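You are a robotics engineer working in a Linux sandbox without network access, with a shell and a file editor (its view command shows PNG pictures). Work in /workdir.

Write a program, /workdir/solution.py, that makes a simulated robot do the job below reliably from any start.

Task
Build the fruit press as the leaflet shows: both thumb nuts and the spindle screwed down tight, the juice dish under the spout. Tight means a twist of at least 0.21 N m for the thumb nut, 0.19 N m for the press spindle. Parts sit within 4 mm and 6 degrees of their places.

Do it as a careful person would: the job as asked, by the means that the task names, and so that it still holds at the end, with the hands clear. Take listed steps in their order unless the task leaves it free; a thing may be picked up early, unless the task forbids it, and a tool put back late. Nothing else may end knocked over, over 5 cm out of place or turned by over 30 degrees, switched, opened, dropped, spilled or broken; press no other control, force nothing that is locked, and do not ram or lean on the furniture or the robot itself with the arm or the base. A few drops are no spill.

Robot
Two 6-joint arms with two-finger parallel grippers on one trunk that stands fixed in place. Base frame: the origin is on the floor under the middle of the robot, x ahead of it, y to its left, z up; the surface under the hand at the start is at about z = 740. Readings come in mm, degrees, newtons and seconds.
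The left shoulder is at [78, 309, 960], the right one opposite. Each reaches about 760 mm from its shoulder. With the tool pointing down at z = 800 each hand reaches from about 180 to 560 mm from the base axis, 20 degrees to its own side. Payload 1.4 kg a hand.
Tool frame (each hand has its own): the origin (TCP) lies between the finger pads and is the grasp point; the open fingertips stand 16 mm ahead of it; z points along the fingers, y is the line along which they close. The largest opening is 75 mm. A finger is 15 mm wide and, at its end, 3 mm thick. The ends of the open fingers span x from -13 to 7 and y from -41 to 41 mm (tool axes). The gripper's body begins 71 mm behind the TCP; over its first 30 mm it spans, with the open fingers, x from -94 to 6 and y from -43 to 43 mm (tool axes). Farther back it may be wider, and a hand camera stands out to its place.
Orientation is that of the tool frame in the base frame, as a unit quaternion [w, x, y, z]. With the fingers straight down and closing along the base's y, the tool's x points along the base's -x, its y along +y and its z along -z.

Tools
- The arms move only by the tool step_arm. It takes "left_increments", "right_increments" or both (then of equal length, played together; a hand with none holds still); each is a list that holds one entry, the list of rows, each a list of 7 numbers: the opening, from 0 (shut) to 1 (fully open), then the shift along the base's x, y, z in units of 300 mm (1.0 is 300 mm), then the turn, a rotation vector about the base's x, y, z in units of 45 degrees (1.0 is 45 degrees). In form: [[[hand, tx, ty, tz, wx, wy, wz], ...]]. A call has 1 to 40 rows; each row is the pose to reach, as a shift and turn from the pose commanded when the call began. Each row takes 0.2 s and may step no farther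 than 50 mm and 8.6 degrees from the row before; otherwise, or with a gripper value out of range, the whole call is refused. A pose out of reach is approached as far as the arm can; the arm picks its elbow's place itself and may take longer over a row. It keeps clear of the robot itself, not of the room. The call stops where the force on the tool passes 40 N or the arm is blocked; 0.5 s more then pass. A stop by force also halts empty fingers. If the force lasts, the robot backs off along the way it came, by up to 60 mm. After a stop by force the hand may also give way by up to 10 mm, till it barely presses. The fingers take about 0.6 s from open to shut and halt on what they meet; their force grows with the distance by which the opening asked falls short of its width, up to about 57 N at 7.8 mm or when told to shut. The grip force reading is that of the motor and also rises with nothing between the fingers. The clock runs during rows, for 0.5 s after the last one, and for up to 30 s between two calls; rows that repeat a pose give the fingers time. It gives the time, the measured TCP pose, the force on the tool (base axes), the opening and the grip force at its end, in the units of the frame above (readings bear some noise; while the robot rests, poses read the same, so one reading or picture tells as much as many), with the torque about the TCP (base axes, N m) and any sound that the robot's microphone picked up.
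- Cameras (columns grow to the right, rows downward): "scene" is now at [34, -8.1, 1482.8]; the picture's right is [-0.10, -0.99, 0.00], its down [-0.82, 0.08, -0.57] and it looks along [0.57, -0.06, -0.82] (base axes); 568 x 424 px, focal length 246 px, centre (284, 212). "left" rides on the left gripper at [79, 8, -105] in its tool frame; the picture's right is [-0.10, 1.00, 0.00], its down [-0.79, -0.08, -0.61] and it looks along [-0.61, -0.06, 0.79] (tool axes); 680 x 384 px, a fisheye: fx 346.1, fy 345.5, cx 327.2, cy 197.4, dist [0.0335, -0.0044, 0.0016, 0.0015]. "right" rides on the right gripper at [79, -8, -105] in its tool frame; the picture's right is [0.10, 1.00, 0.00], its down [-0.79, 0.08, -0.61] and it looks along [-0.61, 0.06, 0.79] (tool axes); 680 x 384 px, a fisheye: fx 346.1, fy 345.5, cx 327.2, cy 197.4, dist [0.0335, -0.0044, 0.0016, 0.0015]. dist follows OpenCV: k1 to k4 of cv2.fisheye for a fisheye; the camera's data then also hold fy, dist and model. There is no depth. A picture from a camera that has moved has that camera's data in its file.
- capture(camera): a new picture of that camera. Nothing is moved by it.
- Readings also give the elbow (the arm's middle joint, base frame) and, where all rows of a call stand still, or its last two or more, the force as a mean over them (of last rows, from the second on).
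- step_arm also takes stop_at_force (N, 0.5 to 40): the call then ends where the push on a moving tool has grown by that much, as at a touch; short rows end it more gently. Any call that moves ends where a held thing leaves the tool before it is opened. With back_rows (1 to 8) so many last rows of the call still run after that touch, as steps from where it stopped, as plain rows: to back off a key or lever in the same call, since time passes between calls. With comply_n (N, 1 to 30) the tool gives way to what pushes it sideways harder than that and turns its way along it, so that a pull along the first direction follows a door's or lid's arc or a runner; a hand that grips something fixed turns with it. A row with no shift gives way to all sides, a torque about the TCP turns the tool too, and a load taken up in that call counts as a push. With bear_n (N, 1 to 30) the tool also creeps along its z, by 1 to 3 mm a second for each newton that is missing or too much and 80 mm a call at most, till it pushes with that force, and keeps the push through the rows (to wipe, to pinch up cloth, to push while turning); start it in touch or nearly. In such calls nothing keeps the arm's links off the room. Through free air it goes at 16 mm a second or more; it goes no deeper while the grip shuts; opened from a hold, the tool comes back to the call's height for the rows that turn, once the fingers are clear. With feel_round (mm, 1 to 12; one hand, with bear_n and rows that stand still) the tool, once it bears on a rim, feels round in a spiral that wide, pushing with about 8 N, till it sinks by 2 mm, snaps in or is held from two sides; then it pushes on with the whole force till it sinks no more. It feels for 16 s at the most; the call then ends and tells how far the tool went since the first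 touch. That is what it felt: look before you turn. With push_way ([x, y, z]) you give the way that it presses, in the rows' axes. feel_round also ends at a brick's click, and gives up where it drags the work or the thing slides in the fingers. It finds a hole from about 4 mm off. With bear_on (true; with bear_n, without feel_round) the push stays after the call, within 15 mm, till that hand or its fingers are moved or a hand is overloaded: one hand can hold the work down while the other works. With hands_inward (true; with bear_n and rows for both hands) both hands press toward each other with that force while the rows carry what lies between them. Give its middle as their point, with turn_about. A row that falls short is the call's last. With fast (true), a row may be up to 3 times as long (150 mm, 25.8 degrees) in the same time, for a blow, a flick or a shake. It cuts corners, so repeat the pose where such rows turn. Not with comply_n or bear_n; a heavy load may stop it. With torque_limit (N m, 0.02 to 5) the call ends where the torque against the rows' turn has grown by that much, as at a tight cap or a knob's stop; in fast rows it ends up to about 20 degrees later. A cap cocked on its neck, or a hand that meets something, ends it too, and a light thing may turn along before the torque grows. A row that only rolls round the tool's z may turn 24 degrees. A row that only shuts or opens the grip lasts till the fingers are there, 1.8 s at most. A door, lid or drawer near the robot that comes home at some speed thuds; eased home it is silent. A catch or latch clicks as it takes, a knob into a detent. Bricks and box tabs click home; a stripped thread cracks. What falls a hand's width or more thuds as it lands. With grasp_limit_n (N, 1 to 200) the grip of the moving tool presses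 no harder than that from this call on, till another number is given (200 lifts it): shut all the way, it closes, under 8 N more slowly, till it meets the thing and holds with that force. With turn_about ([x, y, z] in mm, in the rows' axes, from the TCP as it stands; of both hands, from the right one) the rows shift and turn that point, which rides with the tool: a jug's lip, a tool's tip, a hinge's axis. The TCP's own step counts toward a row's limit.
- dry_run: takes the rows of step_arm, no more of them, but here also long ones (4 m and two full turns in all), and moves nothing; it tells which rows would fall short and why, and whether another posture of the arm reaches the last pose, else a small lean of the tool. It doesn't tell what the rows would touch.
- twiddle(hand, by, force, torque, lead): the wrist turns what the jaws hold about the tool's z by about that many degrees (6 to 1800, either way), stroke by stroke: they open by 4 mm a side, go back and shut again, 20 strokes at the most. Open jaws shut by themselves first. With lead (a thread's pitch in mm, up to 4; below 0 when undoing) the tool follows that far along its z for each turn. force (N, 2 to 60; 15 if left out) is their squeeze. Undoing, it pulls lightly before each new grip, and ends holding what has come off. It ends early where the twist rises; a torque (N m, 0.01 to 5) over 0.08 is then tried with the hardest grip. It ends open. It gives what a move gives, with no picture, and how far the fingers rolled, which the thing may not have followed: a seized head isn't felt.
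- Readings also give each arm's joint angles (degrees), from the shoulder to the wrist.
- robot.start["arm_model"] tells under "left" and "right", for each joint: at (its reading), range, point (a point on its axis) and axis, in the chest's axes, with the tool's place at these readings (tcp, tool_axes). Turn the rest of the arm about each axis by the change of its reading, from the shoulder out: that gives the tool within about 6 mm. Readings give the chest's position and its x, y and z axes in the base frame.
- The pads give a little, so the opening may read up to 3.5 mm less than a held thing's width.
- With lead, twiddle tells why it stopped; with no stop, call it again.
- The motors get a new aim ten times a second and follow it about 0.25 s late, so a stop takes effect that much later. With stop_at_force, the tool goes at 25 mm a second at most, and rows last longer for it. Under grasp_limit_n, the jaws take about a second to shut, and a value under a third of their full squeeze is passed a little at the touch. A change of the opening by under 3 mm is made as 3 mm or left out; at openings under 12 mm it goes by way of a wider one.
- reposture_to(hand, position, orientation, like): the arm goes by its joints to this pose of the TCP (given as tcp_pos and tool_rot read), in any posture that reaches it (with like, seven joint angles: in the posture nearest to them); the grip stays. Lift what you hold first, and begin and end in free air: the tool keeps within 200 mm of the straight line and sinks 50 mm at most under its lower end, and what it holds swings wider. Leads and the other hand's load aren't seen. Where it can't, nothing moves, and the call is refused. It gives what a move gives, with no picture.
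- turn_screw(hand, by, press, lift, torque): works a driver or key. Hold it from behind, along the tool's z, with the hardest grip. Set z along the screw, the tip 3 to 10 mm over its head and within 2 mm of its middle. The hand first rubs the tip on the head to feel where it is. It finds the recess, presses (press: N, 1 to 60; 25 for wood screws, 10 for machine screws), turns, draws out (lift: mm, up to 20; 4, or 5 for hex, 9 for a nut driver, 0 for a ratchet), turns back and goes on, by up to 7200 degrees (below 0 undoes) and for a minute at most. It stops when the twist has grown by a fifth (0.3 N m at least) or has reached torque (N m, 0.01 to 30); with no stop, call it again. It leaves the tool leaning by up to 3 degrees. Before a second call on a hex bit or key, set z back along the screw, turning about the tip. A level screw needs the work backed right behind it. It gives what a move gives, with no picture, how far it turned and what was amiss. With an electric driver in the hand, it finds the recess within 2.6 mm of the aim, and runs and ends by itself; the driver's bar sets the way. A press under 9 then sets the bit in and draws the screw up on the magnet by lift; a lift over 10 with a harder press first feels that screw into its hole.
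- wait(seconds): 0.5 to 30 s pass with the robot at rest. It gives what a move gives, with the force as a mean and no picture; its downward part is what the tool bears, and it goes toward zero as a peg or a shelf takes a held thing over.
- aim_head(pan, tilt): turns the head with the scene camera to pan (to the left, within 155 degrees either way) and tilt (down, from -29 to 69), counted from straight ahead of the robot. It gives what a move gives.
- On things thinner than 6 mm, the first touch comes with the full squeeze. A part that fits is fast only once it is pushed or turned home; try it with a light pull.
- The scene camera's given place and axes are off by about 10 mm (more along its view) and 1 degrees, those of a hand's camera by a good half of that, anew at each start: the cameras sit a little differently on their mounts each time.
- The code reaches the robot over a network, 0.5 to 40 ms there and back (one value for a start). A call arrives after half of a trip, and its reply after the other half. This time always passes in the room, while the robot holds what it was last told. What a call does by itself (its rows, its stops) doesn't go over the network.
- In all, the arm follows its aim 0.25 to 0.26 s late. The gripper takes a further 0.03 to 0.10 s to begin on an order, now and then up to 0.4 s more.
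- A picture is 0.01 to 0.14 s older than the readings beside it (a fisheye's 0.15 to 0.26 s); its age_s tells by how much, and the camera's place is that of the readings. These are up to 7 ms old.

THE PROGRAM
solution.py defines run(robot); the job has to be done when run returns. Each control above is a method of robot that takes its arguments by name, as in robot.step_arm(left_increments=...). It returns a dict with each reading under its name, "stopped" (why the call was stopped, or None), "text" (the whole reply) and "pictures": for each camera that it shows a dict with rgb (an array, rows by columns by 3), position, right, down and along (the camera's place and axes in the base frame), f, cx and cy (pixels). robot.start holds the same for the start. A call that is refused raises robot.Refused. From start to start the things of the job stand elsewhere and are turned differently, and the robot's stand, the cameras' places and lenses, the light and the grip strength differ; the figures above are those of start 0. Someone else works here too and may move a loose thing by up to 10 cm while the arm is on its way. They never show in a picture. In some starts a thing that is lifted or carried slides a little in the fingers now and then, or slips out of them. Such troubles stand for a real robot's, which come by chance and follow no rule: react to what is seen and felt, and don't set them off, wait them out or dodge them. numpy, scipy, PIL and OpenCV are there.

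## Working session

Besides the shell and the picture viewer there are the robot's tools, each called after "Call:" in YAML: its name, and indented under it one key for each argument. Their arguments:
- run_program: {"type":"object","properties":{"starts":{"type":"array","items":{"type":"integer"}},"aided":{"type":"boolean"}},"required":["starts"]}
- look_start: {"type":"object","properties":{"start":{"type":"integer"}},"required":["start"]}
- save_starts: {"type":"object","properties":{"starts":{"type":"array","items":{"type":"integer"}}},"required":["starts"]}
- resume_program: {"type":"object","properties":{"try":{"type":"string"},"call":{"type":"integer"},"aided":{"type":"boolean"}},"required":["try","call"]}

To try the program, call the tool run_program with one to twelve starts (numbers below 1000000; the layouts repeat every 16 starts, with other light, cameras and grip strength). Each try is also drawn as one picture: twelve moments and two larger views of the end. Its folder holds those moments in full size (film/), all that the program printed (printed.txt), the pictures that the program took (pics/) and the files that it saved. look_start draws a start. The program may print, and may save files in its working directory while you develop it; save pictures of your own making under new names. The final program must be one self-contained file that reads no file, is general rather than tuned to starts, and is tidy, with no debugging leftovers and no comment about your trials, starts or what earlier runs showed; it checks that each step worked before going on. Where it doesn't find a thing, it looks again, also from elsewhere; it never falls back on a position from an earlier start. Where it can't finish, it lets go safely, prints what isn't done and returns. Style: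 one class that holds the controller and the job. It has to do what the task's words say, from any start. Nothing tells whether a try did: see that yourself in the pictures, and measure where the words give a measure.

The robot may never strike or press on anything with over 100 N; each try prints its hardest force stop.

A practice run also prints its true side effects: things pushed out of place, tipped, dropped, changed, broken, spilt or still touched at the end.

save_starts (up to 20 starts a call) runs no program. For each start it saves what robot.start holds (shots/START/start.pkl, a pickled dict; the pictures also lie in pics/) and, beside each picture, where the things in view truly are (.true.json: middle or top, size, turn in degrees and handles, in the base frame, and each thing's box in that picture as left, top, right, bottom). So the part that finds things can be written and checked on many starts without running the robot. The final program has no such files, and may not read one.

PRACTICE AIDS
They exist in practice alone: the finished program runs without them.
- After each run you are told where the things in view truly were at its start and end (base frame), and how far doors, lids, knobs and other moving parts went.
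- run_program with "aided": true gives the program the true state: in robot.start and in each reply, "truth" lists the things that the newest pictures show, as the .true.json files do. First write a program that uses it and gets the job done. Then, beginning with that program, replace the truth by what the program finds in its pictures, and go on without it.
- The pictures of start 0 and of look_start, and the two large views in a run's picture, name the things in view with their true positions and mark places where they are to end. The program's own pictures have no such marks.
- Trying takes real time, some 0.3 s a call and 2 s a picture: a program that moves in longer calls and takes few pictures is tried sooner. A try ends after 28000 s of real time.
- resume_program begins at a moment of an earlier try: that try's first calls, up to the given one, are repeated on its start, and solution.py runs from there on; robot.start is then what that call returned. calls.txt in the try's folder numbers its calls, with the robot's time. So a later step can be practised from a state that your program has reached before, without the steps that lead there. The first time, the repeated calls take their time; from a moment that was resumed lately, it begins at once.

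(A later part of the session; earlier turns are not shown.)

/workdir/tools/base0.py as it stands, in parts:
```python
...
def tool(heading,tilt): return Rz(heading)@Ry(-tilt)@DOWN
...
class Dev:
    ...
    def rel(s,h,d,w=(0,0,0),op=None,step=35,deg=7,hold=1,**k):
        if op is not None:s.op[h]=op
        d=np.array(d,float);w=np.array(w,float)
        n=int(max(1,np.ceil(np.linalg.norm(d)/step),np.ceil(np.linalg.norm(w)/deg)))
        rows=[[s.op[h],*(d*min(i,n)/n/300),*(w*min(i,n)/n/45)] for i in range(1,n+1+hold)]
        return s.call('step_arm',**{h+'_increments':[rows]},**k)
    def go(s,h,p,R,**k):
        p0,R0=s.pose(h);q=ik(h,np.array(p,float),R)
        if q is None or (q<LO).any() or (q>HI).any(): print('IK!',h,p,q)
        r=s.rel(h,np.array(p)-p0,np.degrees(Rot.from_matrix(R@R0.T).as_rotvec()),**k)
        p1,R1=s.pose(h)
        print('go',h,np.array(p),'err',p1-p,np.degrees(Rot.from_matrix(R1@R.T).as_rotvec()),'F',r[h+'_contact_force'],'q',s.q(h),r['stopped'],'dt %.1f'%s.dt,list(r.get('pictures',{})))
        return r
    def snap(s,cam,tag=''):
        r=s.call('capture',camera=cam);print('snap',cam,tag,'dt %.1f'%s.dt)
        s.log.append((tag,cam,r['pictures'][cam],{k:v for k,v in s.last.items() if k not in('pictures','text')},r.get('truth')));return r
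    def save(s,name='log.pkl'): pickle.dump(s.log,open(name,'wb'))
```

```bash
cd /workdir; ls runs/003_start0 runs/003_start0/*/ ; cut -c1-260 runs/003_start0/printed.txt | head -70; head -8 runs/003_start0/calls.txt | cut -c1-200
```

```text
runs/003_start0:
calls.txt
film
film.png
log.pkl
pics
printed.txt
solution.py

runs/003_start0/film/:
00_0s.png
01_6s.png
02_6s.png
03_11s.png
04_17s.png
05_17s.png
06_23s.png
07_23s.png
08_29s.png
09_33s.png
10_33s.png
11_33s.png

runs/003_start0/pics/:
000_left.json
000_left.png
000_right.json
000_right.png
000_scene.json
000_scene.png
003_right.json
003_right.png
005_right.json
005_right.png
008_right.json
008_right.png
011_right.json
011_right.png
013_right.json
013_right.png
016_right.json
016_right.png
021_right.json
021_right.png
023_right.json
023_right.png
025_right.json
025_right.png
027_right.json
027_right.png
031_left.json
031_left.png
033_left.json
033_left.png
036_left.json
036_left.png
038_left.json
038_left.png
040_scene.json
040_scene.png
dict_keys(['stopped', 'text', 'time', 'left_tcp_pos', 'left_tool_rot', 'left_contact_force', 'left_ft_torque', 'left_opening', 'left_grasp_force', 'left_joint angles', 'left_elbow', 'right_tcp_pos', 'right_tool_rot', 'right_contact_force', 'right_ft_torque', '
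[{'name': 'press base', 'centre': [480.0, -48.0, 836.0], 'size': [250.0, 220.0, 193.0], 'yaw': -89.0, 'tilt': 0, 'foot_top_z': [740.0, 933.0]}, {'name': 'beech stave', 'centre': [580.0, 358.0, 787.0], 'size': [23.0, 9.0, 85.0], 'yaw': -87.0, 'tilt': 0, 'foot_t
go right [ 330 -260 1020] err [0.4 0.8 0.3] [ 0.03  0.13 -0.34] F [1.1, 1.0, -0.6] q [ 8.1  1.4 93.  75.8 91.4  8.4] None dt 0.5 []
time: 1.3
left_tcp_pos: [275.6, 440.5, 1011.8]
left_tool_rot: [0.0, 0.0, 1.0, 0.005]
left_contact_force: [0.2, 0.0, -0.1]
left_ft_torque: [-0.05, 0.03, -0.01]
left_opening: 75.0
left_grasp_force: 0.1
left_joint angles: [-28.1, 5.1, 0.0, 92.0, 82.6, 90.6, -28.1]
left_elbow: [97.9, 320.1, 1223.0]
right_tcp_pos: [330.4, -259.2, 1020.3]
right_tool_rot: [0.086, 0.003, 0.996, 0.0]
right_contact_force: [1.1, 1.0, -0.6]
right_ft_torque: [0.0, -0.02, -0.02]
right_opening: 75.0
right_grasp_force: 0.0
right_joint angles: [8.1, 1.4, 0.0, 93.0, 75.8, 91.4, 8.4]
right_elbow: [85.9, -296.1, 1224.1]
right joints allow a turn about the tool's z of: [110.0, -130.0]
chest position: [0.0, 0.0, 960.0]
chest axes: [[1.0, 0.0, 0.0], [0.0, 1.0, 0.0], [0.0, 0.0, 1.0]]
head pan, tilt: [-5.8, 55.3]
dict_keys(['stopped', 'text', 'time', 'left_tcp_pos', 'left_tool_rot', 'left_contact_force', 'left_ft_torque', 'left_opening', 'left_grasp_force', 'left_joint angles', 'left_elbow', 'right_tcp_pos', 'right_tool_rot', 'right_contact_force', 'right_ft_torque', '
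go right [ 470 -120 1040] err [-1.8 -1.2  3.2] [-0.2   0.1   0.36] F [-1.1, -1.0, 0.1] q [ 26.9   8.8  89.4  38.1 101.8  11.7] None dt 0.7 []
snap right leaf dt 0.7
go right [ 600 -140 1040] err [ 1.1 -1.1  4.5] [ 0.17 -0.94 -0.23] F [0.7, -0.1, 2.1] q [18.5 38.6 47.1 49.2 99.7  9.7] None dt 0.6 []
snap right leaf2 dt 0.6
IK! right (600, -10, 1040) None
go right [ 600  -10 1040] err [ -0.5 -59.4  -4.1] [-0.13  0.34 -1.97] F [1.8, 2.6, 0.9] q [ 25.7  55.6  17.2  64.  102.3  12.7] None dt 0.4 []
snap right leaf3 dt 0.6
go right [ 450  -48 1000] err [ 0.4  0.2 -4.5] [-0.38 -0.19 -0.18] F [0.3, -0.2, -0.7] q [33.9 39.4 47.4 75.6 99.9 27.5] None dt 0.7 []
go right [440 -48 930] err [-2.8 -0.6  3.7] [ 0.12 -0.21 -0.1 ] F [-2.6, -1.5, -0.2] q [32.7 43.8 53.6 73.9 95.4 32.4] None dt 0.4 []
snap right base dt 0.6
go right [480 -48 880] err [-0.4  1.2  0.3] [ 0.14  0.3  -0.21] F [-5.2, -2.4, -1.6] q [31.  49.8 55.3 62.1 97.3 30.4] None dt 0.5 []
snap right base2 dt 0.6
go right [400 -48 870] err [ 2.  -0.2 -3.1] [-0.14 -0.06  0.21] F [-2.0, -1.7, -1.1] q [36.4 33.6 86.  48.2 98.9 35.2] None dt 0.5 []
snap right base3 dt 0.6
go right [ 380  -48 1000] err [-1.1 -0.4 -2.1] [-0.26  0.52  0.2 ] F [0.6, -0.1, -0.8] q [38.3 28.4 63.8 76.4 99.1 37.1] None dt 0.6 []
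go right [ 380 -330 1000] err [ 1.7 -1.1  2.8] [ 0.29 -0.67 -0.66] F [-0.9, 1.0, -0.5] q [-5.5 11.2 86.2 72.  88.8 -4.8] None dt 0.9 []
go right [ 420 -380  880] err [-2.2  3.2 -2.1] [0.46 0.11 0.34] F [-1.5, 0.6, 0.4] q [-10.9  33.4  84.7  62.1  89.7 -11.3] None dt 0.6 []
snap right tray dt 0.7
go right [ 480 -440  830] err [ 2.8 -2.4  1.4] [-0.47  0.24  0.07] F [-2.5, 1.1, 0.8] q [-17.8  44.8  75.4  50.3  87.5 -17.7] None dt 0.5 []
snap right spindle dt 0.5
go right [ 450 -290  850] err [-2.5 -0.5  0.4] [0.33 0.07 0.16] F [1.5, 0.3, 0.9] q [  1.3  26.5 101.2  37.3  90.    1.1] None dt 0.6 []
snap right plate dt 0.6
go right [ 320 -340  830] err [4.4 1.7 0.7] [-0.23 -0.46 -0.34] F [1.2, -0.3, -0.1] q [ -7.   17.5 120.1  42.   90.1  -6.6] None dt 0.6 []
snap right beam dt 0.6
go right [ 290 -420  950] err [-6.3 -0.8 -3.5] [0.   0.46 0.34] F [0.3, 0.3, -0.7] q [-24.1   5.6 106.5  68.4  90.2 -24.4] None dt 0.6 []
go left [400 260 900] err [-1.7 -3.1 -0.7] [-0.11  0.02 -0.01] F [-5.2, 1.0, -1.1] q [  6.9  17.5 101.9  50.6  91.1   6.8] None dt 1.0 []
snap left staves dt 0.6
go left [490 255 860] err [2.1 4.2 2.4] [ 0.   -0.04  0.  ] F [-0.2, -0.9, 0.3] q [ 5.6 30.8 92.4 36.9 91.9  5.2] None dt 0.5 []
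snap left staves2 dt 0.5
go left [380 200 830] err [ 1.8 -0.9 -2. ] [ 0.11 -0.23 -0.11] F [-0.3, 1.2, 0.1] q [ 15.5  31.  100.6  48.3  90.1  15.4] None dt 0.6 []
snap left hoop dt 0.7
go left [380 438 830] err [-1.4 -2.8  0.5] [ 0.69 -0.23  0.11] F [-0.2, -0.9, 0.7] q [-20.2  32.   98.4  49.2  90.5 -20.1] None dt 0.8 []
snap left dish dt 0.6
go left [290 450 950] err [-0.2  3.6 -3.3] [-0.34  1.03  0.11] F [0.7, 0.0, -1.5] q [-29.3  10.5 100.8  69.7  90.1 -29.2] None dt 0.7 []
snap scene  dt 0.3
[{'name': 'press base', 'centre': [480.0, -48.0, 836.0], 'size': [250.0, 220.0, 193.0], 'yaw': -89.0, 'tilt': 0, 'foot_top_z': [740.0, 933.0]}, {'name': 'beech stave', 'centre': [580.0, 358.0, 787.0], 'size': [23.0, 9.0, 85.0], 'yaw': -87.0, 'tilt': 0, 'foot_t
1 1.3 s step_arm
2 3.3 s step_arm
3 3.3 s capture
4 4.8 s step_arm
5 4.8 s capture
6 6.0 s step_arm
7 6.0 s capture
8 7.7 s step_arm
```

View /workdir/runs/003_start0/film.png

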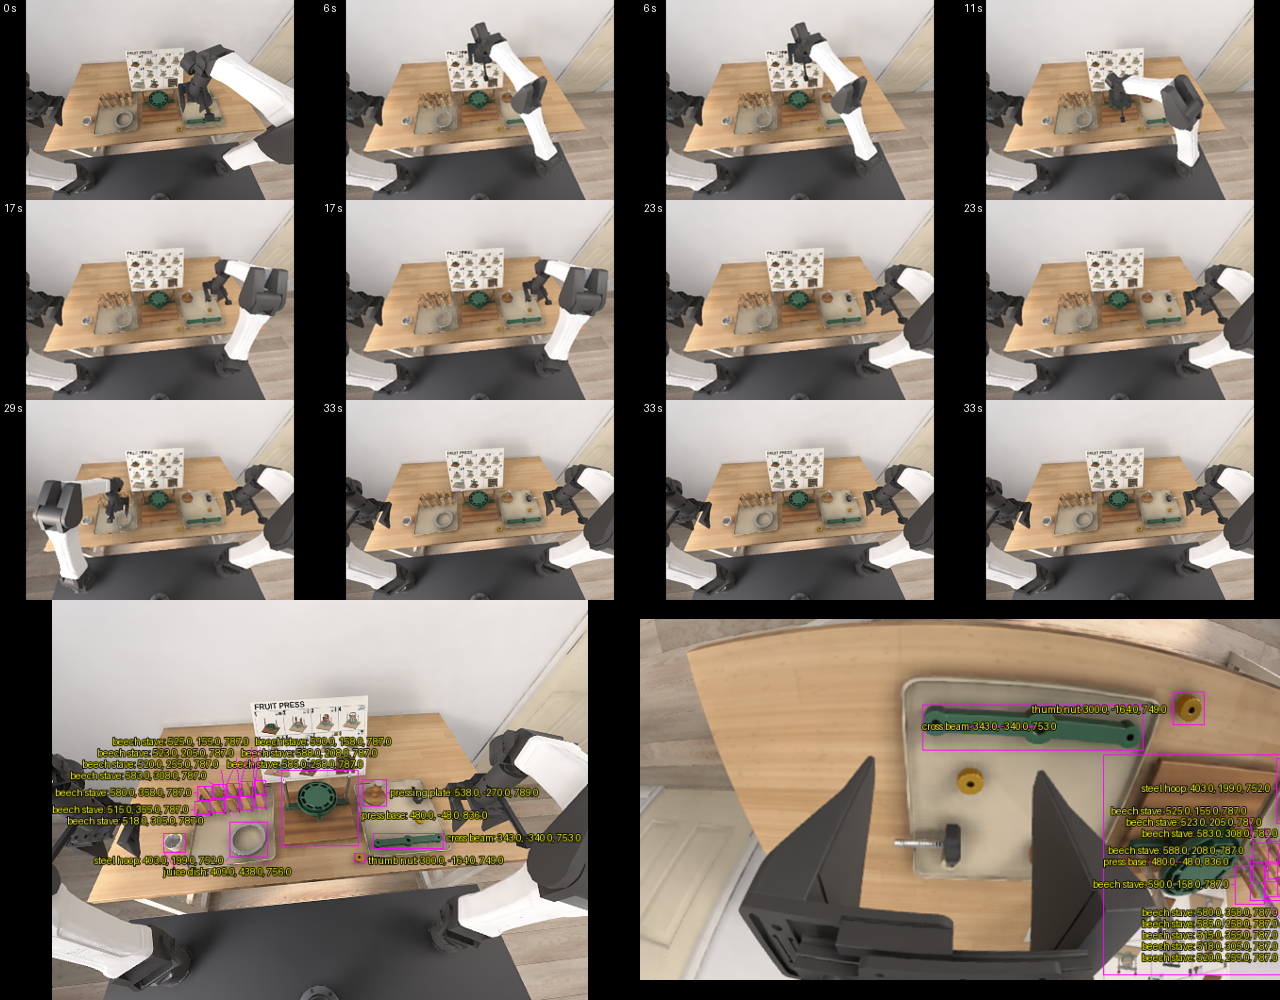

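```bash
cd /workdir; cat > tools/mont.py <<'E'
import sys,cv2,numpy as np
# mont.py out cols scale [rot] files...
out,cols,sc=sys.argv[1],int(sys.argv[2]),float(sys.argv[3]);fs=sys.argv[4:]
rot=fs[0]=='rot'
if rot: fs=fs[1:]
ims=[]
for f in fs:
    im=cv2.imread(f)
    if rot and 'scene' not in f: im=im[::-1,::-1]
    im=cv2.resize(im,None,fx=sc,fy=sc,interpolation=cv2.INTER_CUBIC if sc>1 else cv2.INTER_AREA)
    cv2.putText(im,f.split('/')[-1][:-4],(4,14),0,.5,(0,255,255),1);ims.append(im)
H=max(i.shape[0] for i in ims);W=max(i.shape[1] for i in ims)
ims=[cv2.copyMakeBorder(i,0,H-i.shape[0],0,W-i.shape[1],0) for i in ims]
while len(ims)%cols: ims.append(ims[0]*0)
cv2.imwrite(out,np.vstack([np.hstack(ims[i:i+cols]) for i in range(0,len(ims),cols)]))
E
P=runs/003_start0/pics; python3 tools/mont.py view/a.png 1 2.2 rot $P/003_right.png $P/005_right.png; python3 tools/mont.py view/b.png 2 1.4 rot $P/011_right.png $P/013_right.png $P/016_right.png $P/021_right.png $P/023_right.png $P/025_right.png
```

```text
(no output)
```

View /workdir/view/a.png

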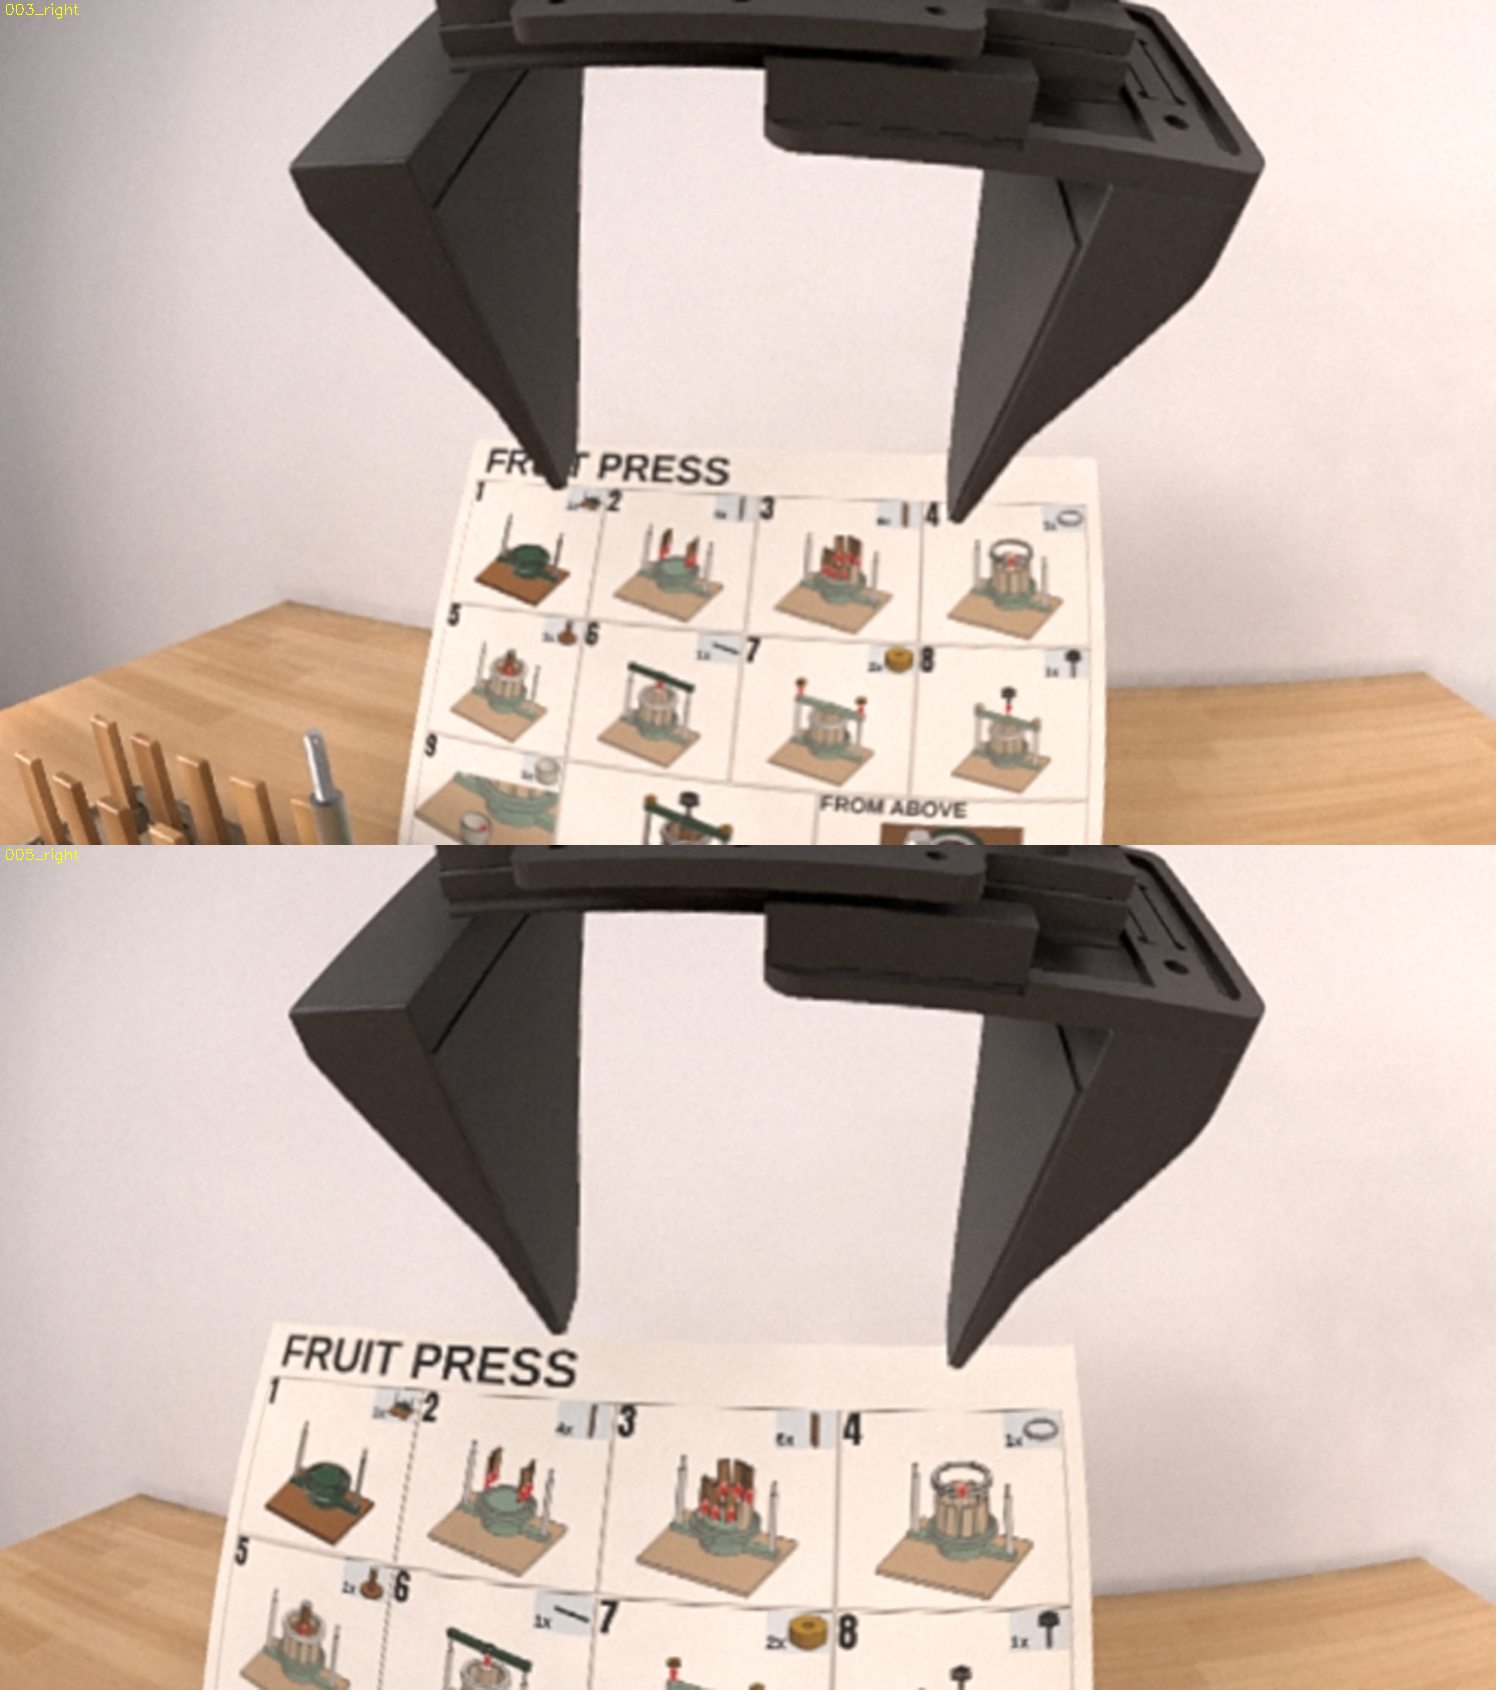

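View /workdir/view/b.png

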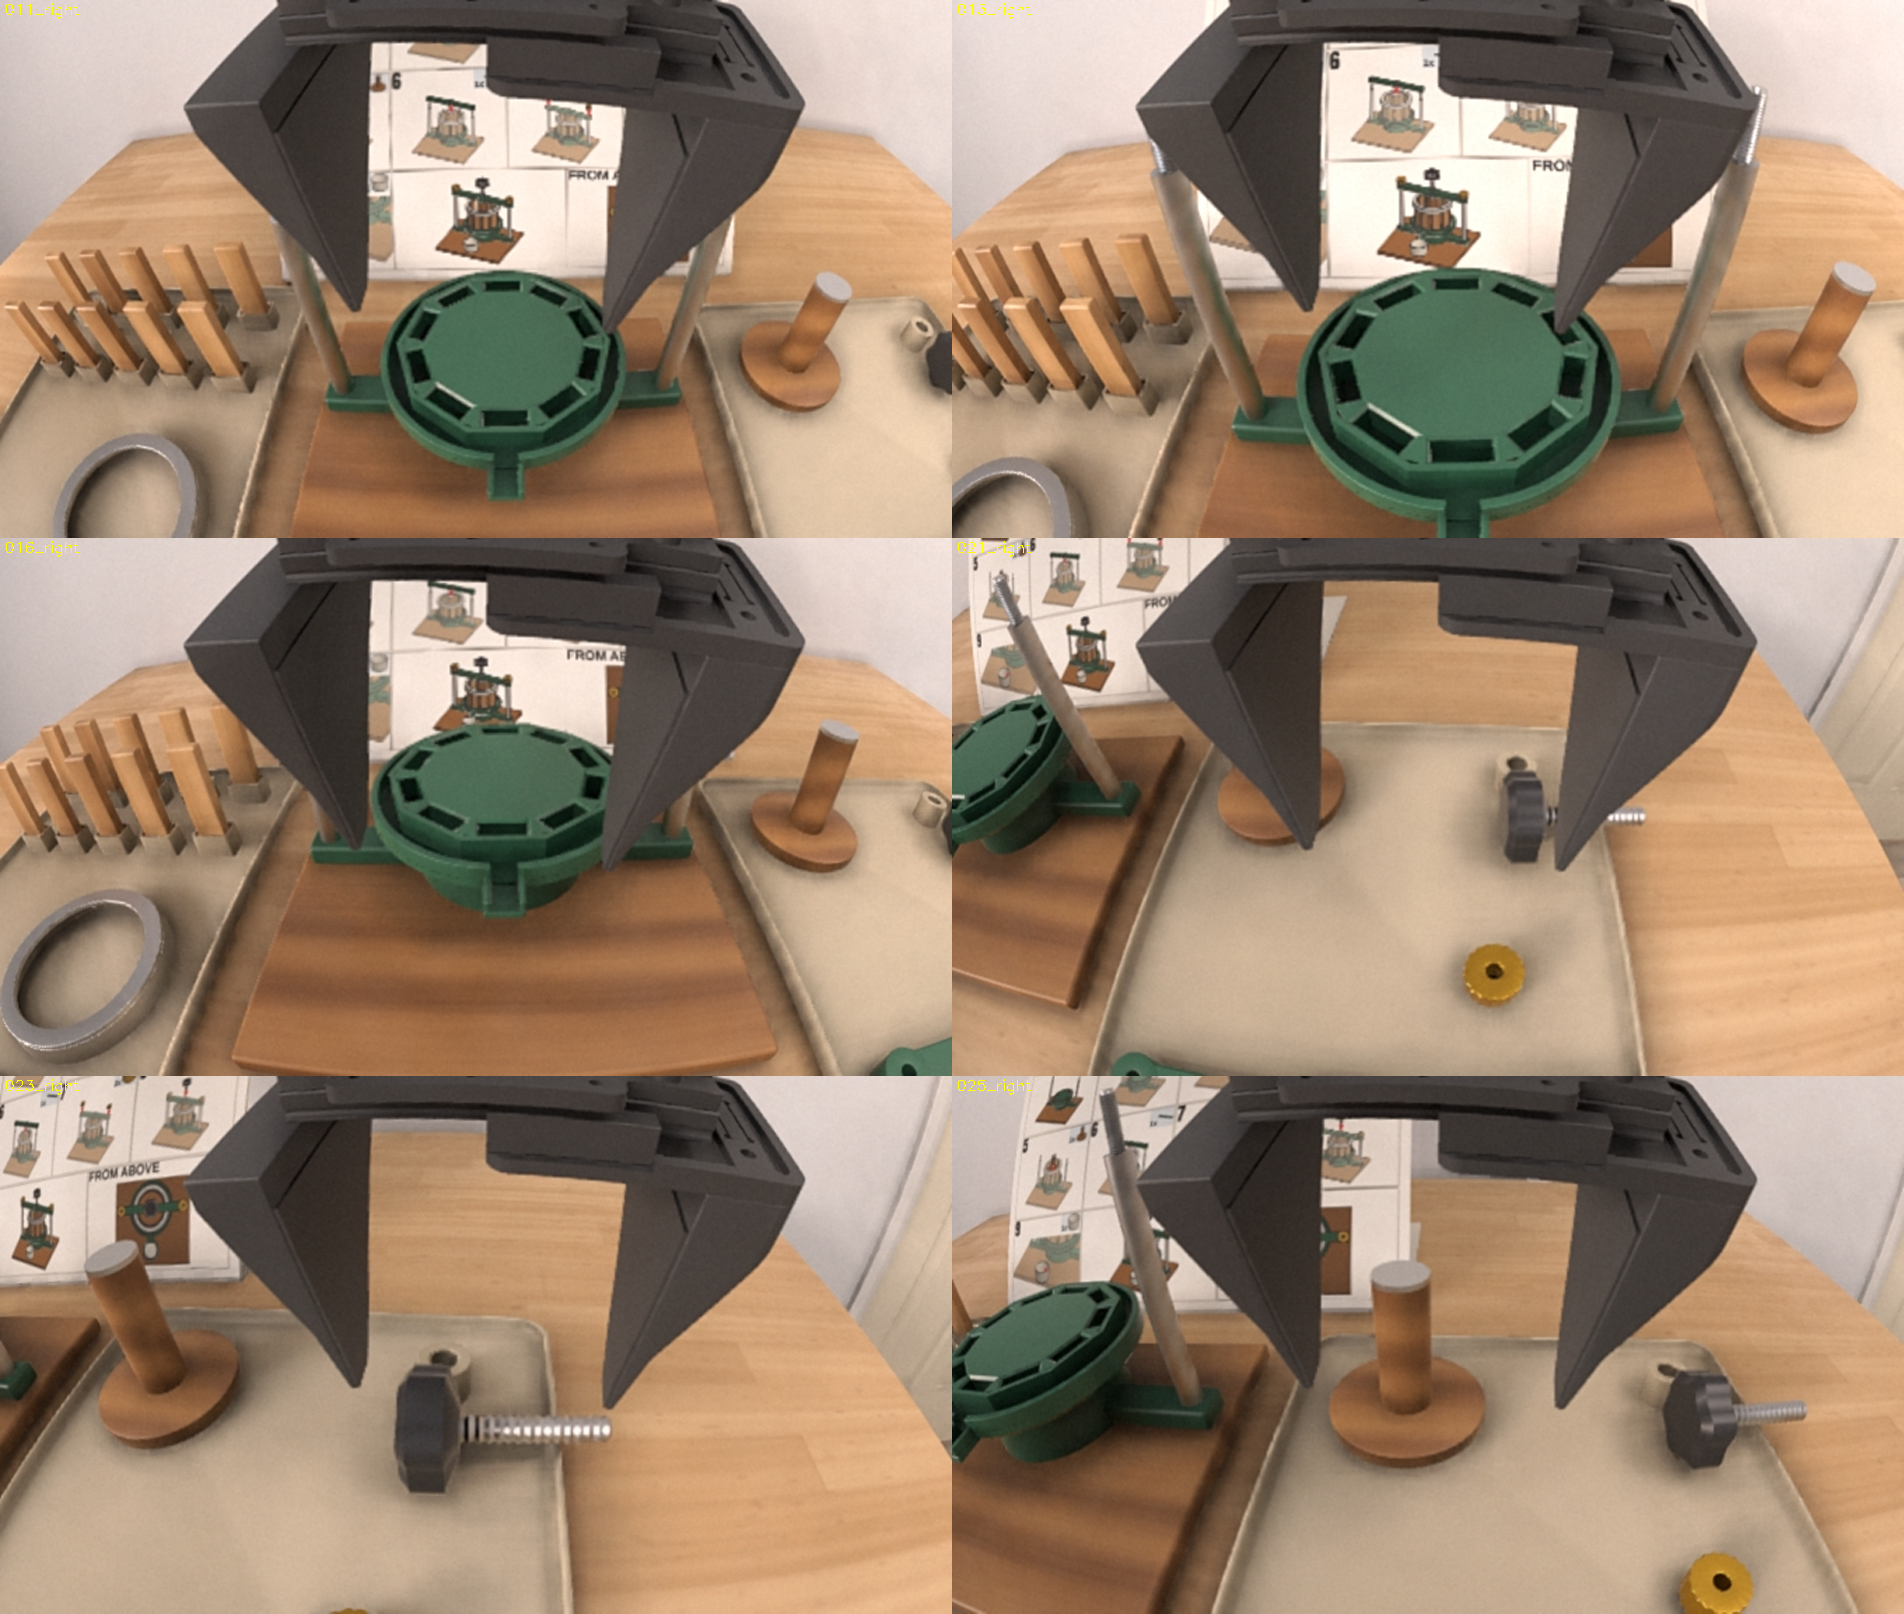

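```bash
cd /workdir; P=runs/003_start0/pics; python3 tools/mont.py view/b.png 2 1.4 rot $P/027_right.png $P/031_left.png $P/033_left.png $P/036_left.png $P/038_left.png $P/008_right.png
```

```text
(no output)
```

View /workdir/view/b.png

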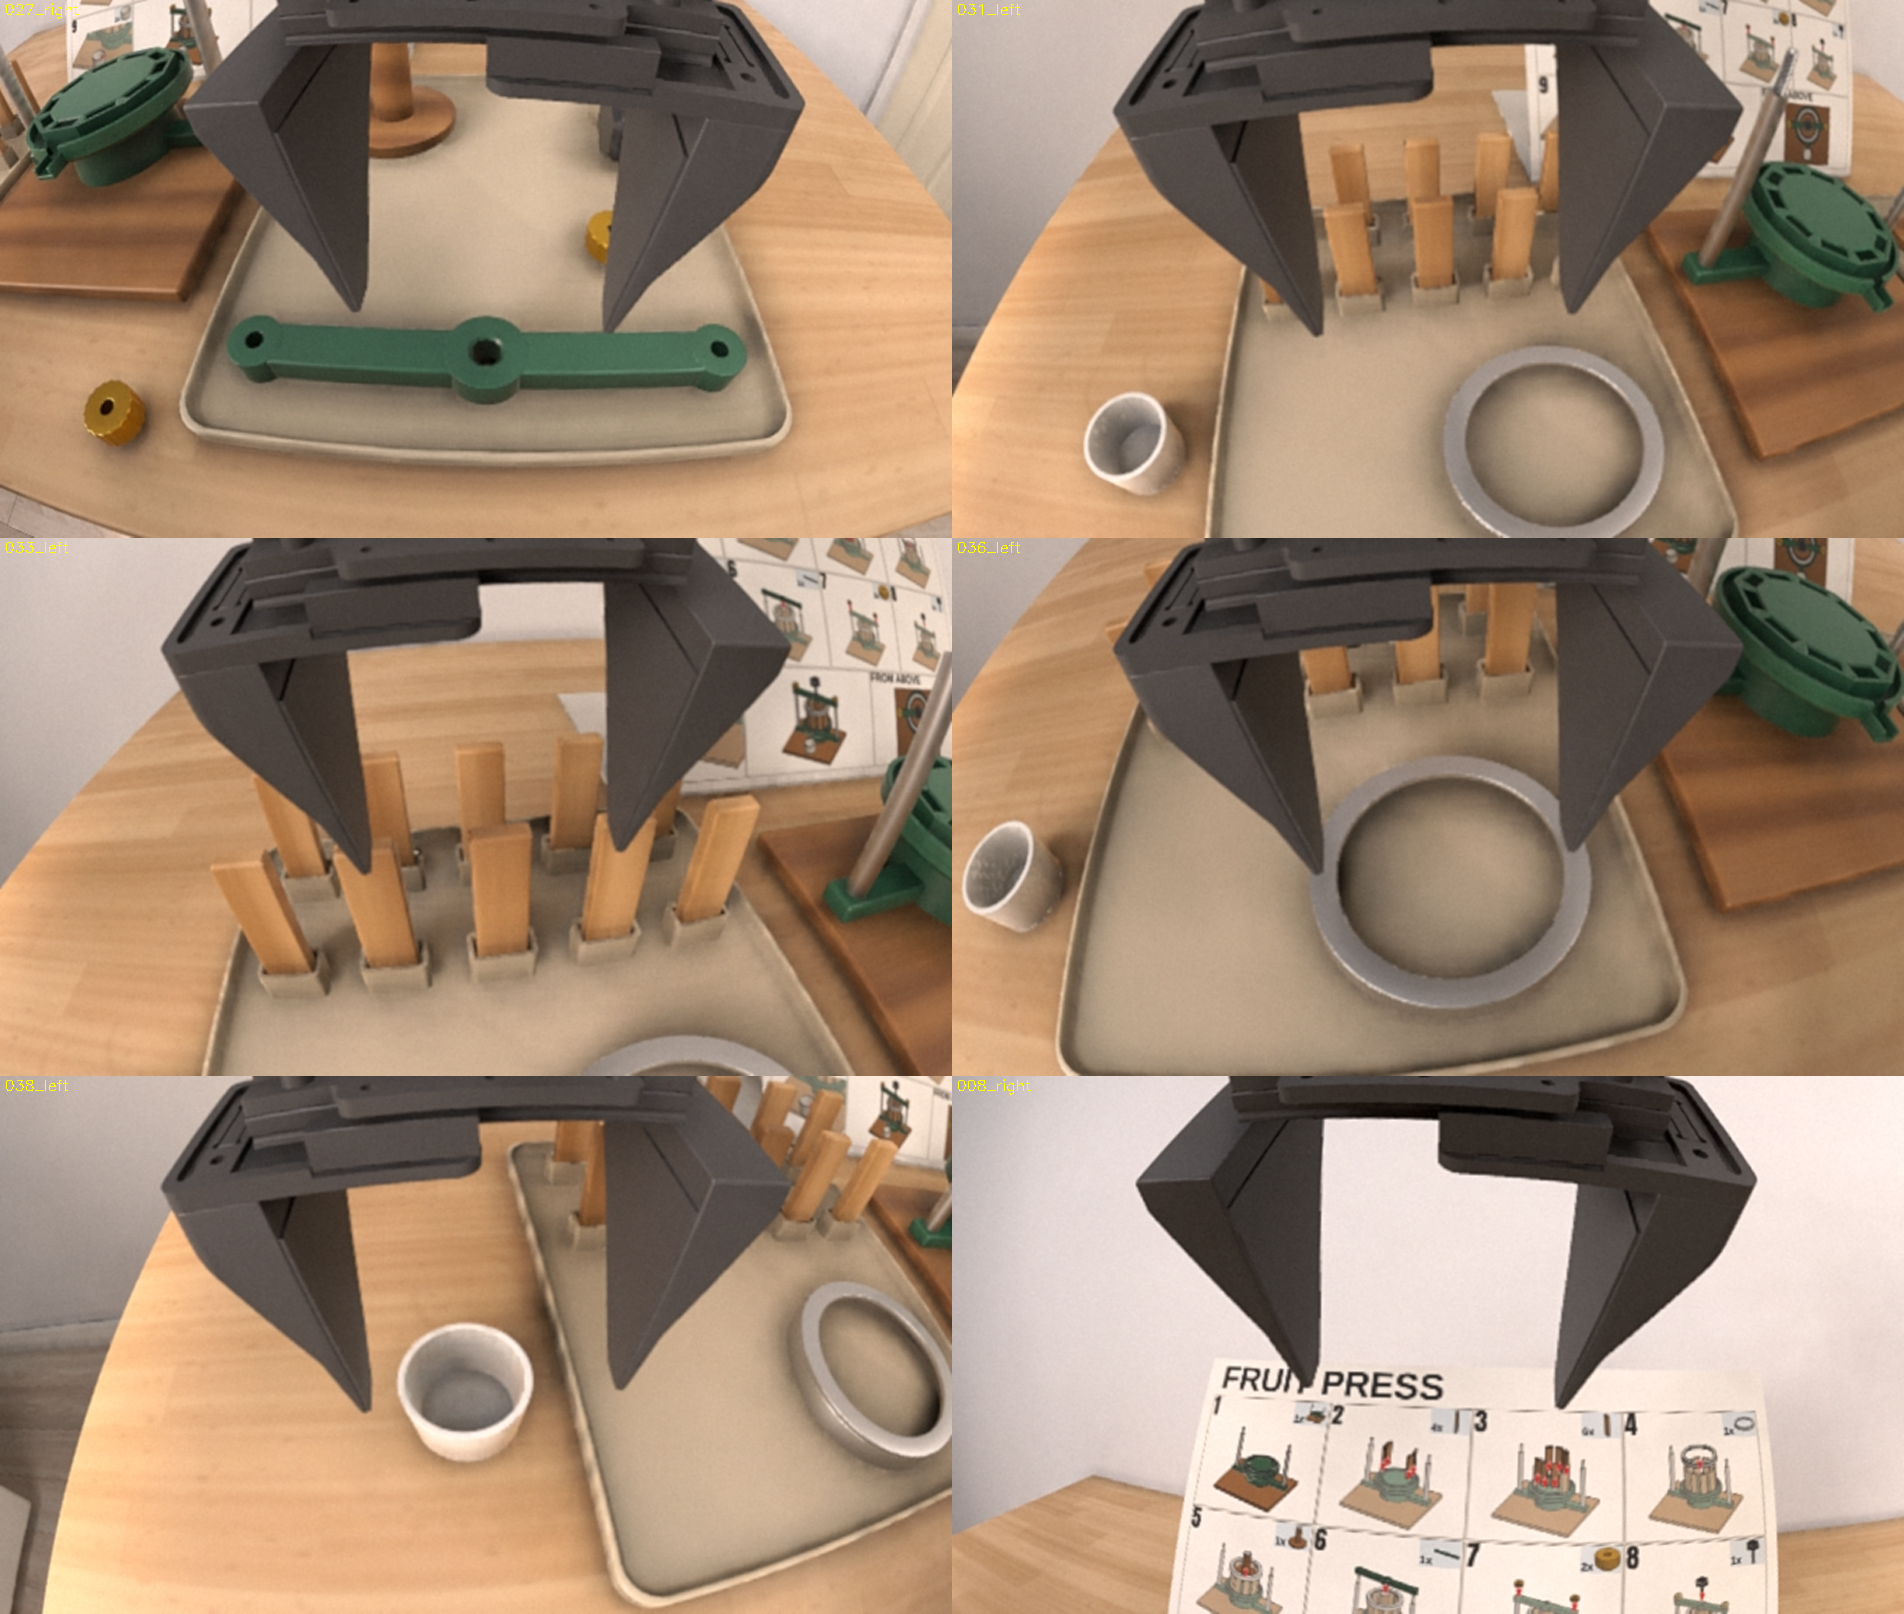

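```bash
cd /workdir; cp tools/base0.py solution.py; cat >> solution.py <<'E'
def run(robot):
    d=Dev(robot)
    d.go('right',(330,-260,1020),tool(0,10))
    d.go('right',(470,-120,1060),tool(10,45))
    d.go('right',(620,-130,1050),tool(15,35));d.snap('right','leaf2')
    d.go('right',(640,-120,960),tool(15,35));d.snap('right','leaf2')
    d.go('right',(660,-100,900),tool(10,35));d.snap('right','leaf2')
    d.go('right',(660,-100,840),tool(10,30));d.snap('right','leaf2')
    d.go('right',(650,-60,850),tool(15,35));d.snap('right','leaf2')
    d.go('right',(620,-130,1050),tool(15,35))
    d.go('right',(380,-330,1000),tool(0,10))
    d.go('right',(440,-400,860),tool(-50,10))
    d.go('right',(490,-440,800),tool(-80,10));d.snap('right','spindle')
    d.go('right',(490,-420,900),tool(0,10))
    d.go('right',(490,-400,810),tool(70,10));d.snap('right','spindle')
    d.go('right',(490,-420,900),tool(0,10))
    d.go('right',(530,-420,820),tool(0,10));d.snap('right','spindle')
    d.go('right',(290,-420,950),tool(0,0))
    d.go('left',(400,400,900),tool(0,10))
    d.go('left',(490,400,860),tool(-60,20));d.snap('left','staves2')
    d.go('left',(515,380,850),tool(-90,10));d.snap('left','staves2')
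    d.go('left',(515,400,820),tool(-90,25));d.snap('left','staves2')
    d.go('left',(480,400,900),tool(-45,20))
    d.go('left',(510,305,850),tool(0,20));d.snap('left','staves2')
    d.go('left',(515,305,815),tool(0,25),op=.6);d.snap('left','staves2')
    r=d.rel('left',(0,0,0),op=0,hold=4);print(r['text']);d.snap('left','staves2')
    d.go('left',(515,305,900),tool(0,25));d.snap('left','staves2')
    d.go('left',(420,200,1000),tool(-20,30))
    d.go('left',(420,100,1000),tool(-30,30))
    d.go('right',(350,-100,960),tool(50,20));d.snap('right','held')
    d.go('right',(390,0,960),tool(70,30));d.snap('right','held')
    d.snap('scene')
    d.save()
E
```

```text
(no output)
```

Call:
run_program:
  starts: [0]

```text
start 0: the program ran to its end; ended at 52 s after 47 calls; force stops 0; side effects: press stave7 is still touched; picture: runs/004_start0/film.png
truly, at the start (base frame, mm): press base middle [480.0, -48.0, 836.0], turned -89.0 degrees; beech stave middle [580.0, 358.0, 787.0], turned -87.0 degrees; beech stave middle [583.0, 308.0, 787.0], turned -87.0 degrees; beech stave middle [585.0, 258.0, 787.0], turned -87.0 degrees; beech stave middle [588.0, 208.0, 787.0], turned -87.0 degrees; beech stave middle [590.0, 158.0, 787.0], turned -87.0 degrees; beech stave middle [515.0, 355.0, 787.0], turned -87.0 degrees; beech stave middle [518.0, 305.0, 787.0], turned -87.0 degrees; beech stave middle [520.0, 255.0, 787.0], turned -87.0 degrees; beech stave middle [523.0, 205.0, 787.0], turned -87.0 degrees; beech stave middle [525.0, 155.0, 787.0], turned -87.0 degrees; steel hoop middle [403.0, 199.0, 752.0], turned -87.0 degrees; pressing plate middle [538.0, -270.0, 789.0], turned -90.0 degrees; cross beam middle [343.0, -340.0, 753.0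], turned -90.0 degrees; juice dish middle [409.0, 438.0, 756.0], turned -65.0 degrees; thumb nut middle [300.0, -164.0, 749.0], turned 96.0 degrees
truly, at the end (base frame, mm): press base middle [480.0, -48.0, 836.0], turned -89.0 degrees; beech stave middle [567.0, 355.0, 788.0], turned -87.0 degrees; beech stave middle [569.0, 305.0, 788.0], turned -87.0 degrees; beech stave middle [572.0, 255.0, 788.0], turned -87.0 degrees; beech stave middle [575.0, 205.0, 788.0], turned -87.0 degrees; beech stave middle [576.0, 155.0, 788.0], turned -87.0 degrees; beech stave middle [507.0, 352.0, 788.0], turned -87.0 degrees; beech stave middle [424.0, 101.0, 948.0], turned -121.0 degrees; beech stave middle [515.0, 252.0, 788.0], turned -87.0 degrees; beech stave middle [509.0, 202.0, 788.0], turned -87.0 degrees; beech stave middle [511.0, 152.0, 788.0], turned -87.0 degrees; steel hoop middle [393.0, 197.0, 752.0], turned -87.0 degrees; pressing plate middle [538.0, -270.0, 789.0], turned -90.0 degrees; cross beam middle [343.0, -340.0, 753.0], turned -90.0 degrees; juice dish middle [409.0, 438.0, 756.0], turned -65.0 degrees; thumb nut middle [300.0, -164.0, 749.0], turned 96.0 degrees
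0 []
snap left staves2 dt 0.7
go left [515 380 850] err [-0.1 -0.9  0.6] [-0.14  0.12  0.4 ] F [-2.5, -0.1, 0.6] q [ -8.1  47.1  66.6  67.8  80.  -97.9] None dt 0.7 []
snap left staves2 dt 0.7
go left [515 400 820] err [ 0.4  0.8 -1.4] [ 0.68 -0.37 -0.17] F [-1.9, -0.5, -0.4] q [ -15.9   54.3   61.4   71.1   66.6 -107.5] None dt 0.5 []
snap left staves2 dt 0.7
go left [480 400 900] err [-0.3  0.8 -1.8] [-0.75  0.35 -0.3 ] F [1.2, 1.0, -0.5] q [-15.5  33.1  79.6  57.8  72.  -59.1] None dt 0.7 []
go left [510 305 850] err [ 0.  -1.3  1.6] [ 0.02 -0.51 -0.11] F [0.4, -0.1, 0.1] q [-0.5 34.6 89.  36.  89.8 -0.5] None dt 0.7 []
snap left staves2 dt 0.6
go left [515 305 815] err [ 9.8  7.5 30.1] [ 2.67 -2.07  1.18] F [-2.7, 0.7, 14.2] q [-0.5 33.1 94.6 25.2 92.8 -0.5] None dt 1.0 []
snap left staves2 dt 0.7
time: 43.6
left_tcp_pos: [530.6, 308.8, 840.6]
left_tool_rot: [0.248, -0.006, 0.968, 0.016]
left_contact_force: [-2.2, 0.5, 7.7]
left_mean force: [-2.16, 0.17, 8.64]
left_ft_torque: [0.09, 0.13, 0.13]
left_opening: 21.3
left_grasp_force: 57.5
left_joint angles: [-0.5, 33.5, 0.0, 95.6, 22.1, 91.7, -0.2]
left_elbow: [226.0, 300.9, 1180.1]
right_tcp_pos: [293.8, -421.7, 946.6]
right_tool_rot: [0.003, -0.001, 1.0, -0.003]
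right_contact_force: [0.5, 0.3, 0.3]
right_mean force: [0.7, -0.09, 0.07]
right_ft_torque: [-0.03, -0.01, -0.05]
right_opening: 75.0
right_grasp_force: 0.1
right_joint angles: [-23.5, 6.9, 0.0, 104.9, 67.8, 90.3, -23.6]
right_elbow: [107.0, -321.0, 1222.1]
left joints allow a turn about the tool's z of: [120.0, -120.0]
chest position: [-0.1, -0.1, 960.0]
chest axes: [[1.0, 0.0, 0.0001], [0.0, 1.0, 0.0001], [-0.0001, -0.0001, 1.0]]
head pan, tilt: [-5.8, 55.3]
snap left staves2 dt 0.6
go left [515 305 900] err [-15.2  -3.2 -29.1] [-0.93  4.02 -0.56] F [-0.5, -0.1, -0.4] q [-0.7 30.6 90.7 37.7 88.7 -0.8] None dt 1.4 []
snap left staves2 dt 0.6
go left [ 420  200 1000] err [-0.2  1.9  0.5] [-0.26  0.76  0.1 ] F [-2.4, 2.6, -1.9] q [14.4  4.7 97.2 48.9 86.9 -4.5] None dt 1.7 []
go left [ 420  100 1000] err [-1.8  1.   3.4] [-0.27 -0.59 -0.53] F [-1.4, 0.7, -1.5] q [28.9 11.7 88.9 48.8 89.3 -1.4] None dt 0.8 []
go right [ 350 -100  960] err [-2.5 -0.3  3.4] [-0.02  0.32 -0.26] F [-0.3, -0.6, -0.6] q [ 34.    8.7  98.6  53.6  84.6 -14.8] None dt 1.8 []
snap right held dt 0.6
go right [390   0 960] err [ 2.   1.5 -1.6] [-0.09 -0.34 -0.08] F [3.8, 3.6, 1.5] q [ 39.4  23.1  83.5  46.9  75.5 -27.1] None dt 0.9 []
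snap right held dt 0.6
snap scene  dt 0.3
```

```bash
cd /workdir; P=runs/004_start0/pics; ls $P | grep png | tr '\n' ' '; python3 tools/mont.py view/a.png 2 1.4 rot $(ls $P/*right.png | sed -n '2,9p');  python3 tools/mont.py view/b.png 2 1.4 rot $(ls $P/*left.png | sed -n '3,8p') $(ls $P/*right.png | sed -n '10,11p')
```

```text
000_left.png 000_right.png 000_scene.png 004_right.png 007_right.png 009_right.png 011_right.png 013_right.png 019_right.png 023_right.png 027_right.png 032_left.png 034_left.png 037_left.png 040_left.png 043_left.png 045_left.png 047_left.png 052_right.png 054_right.png 055_scene.png 
```

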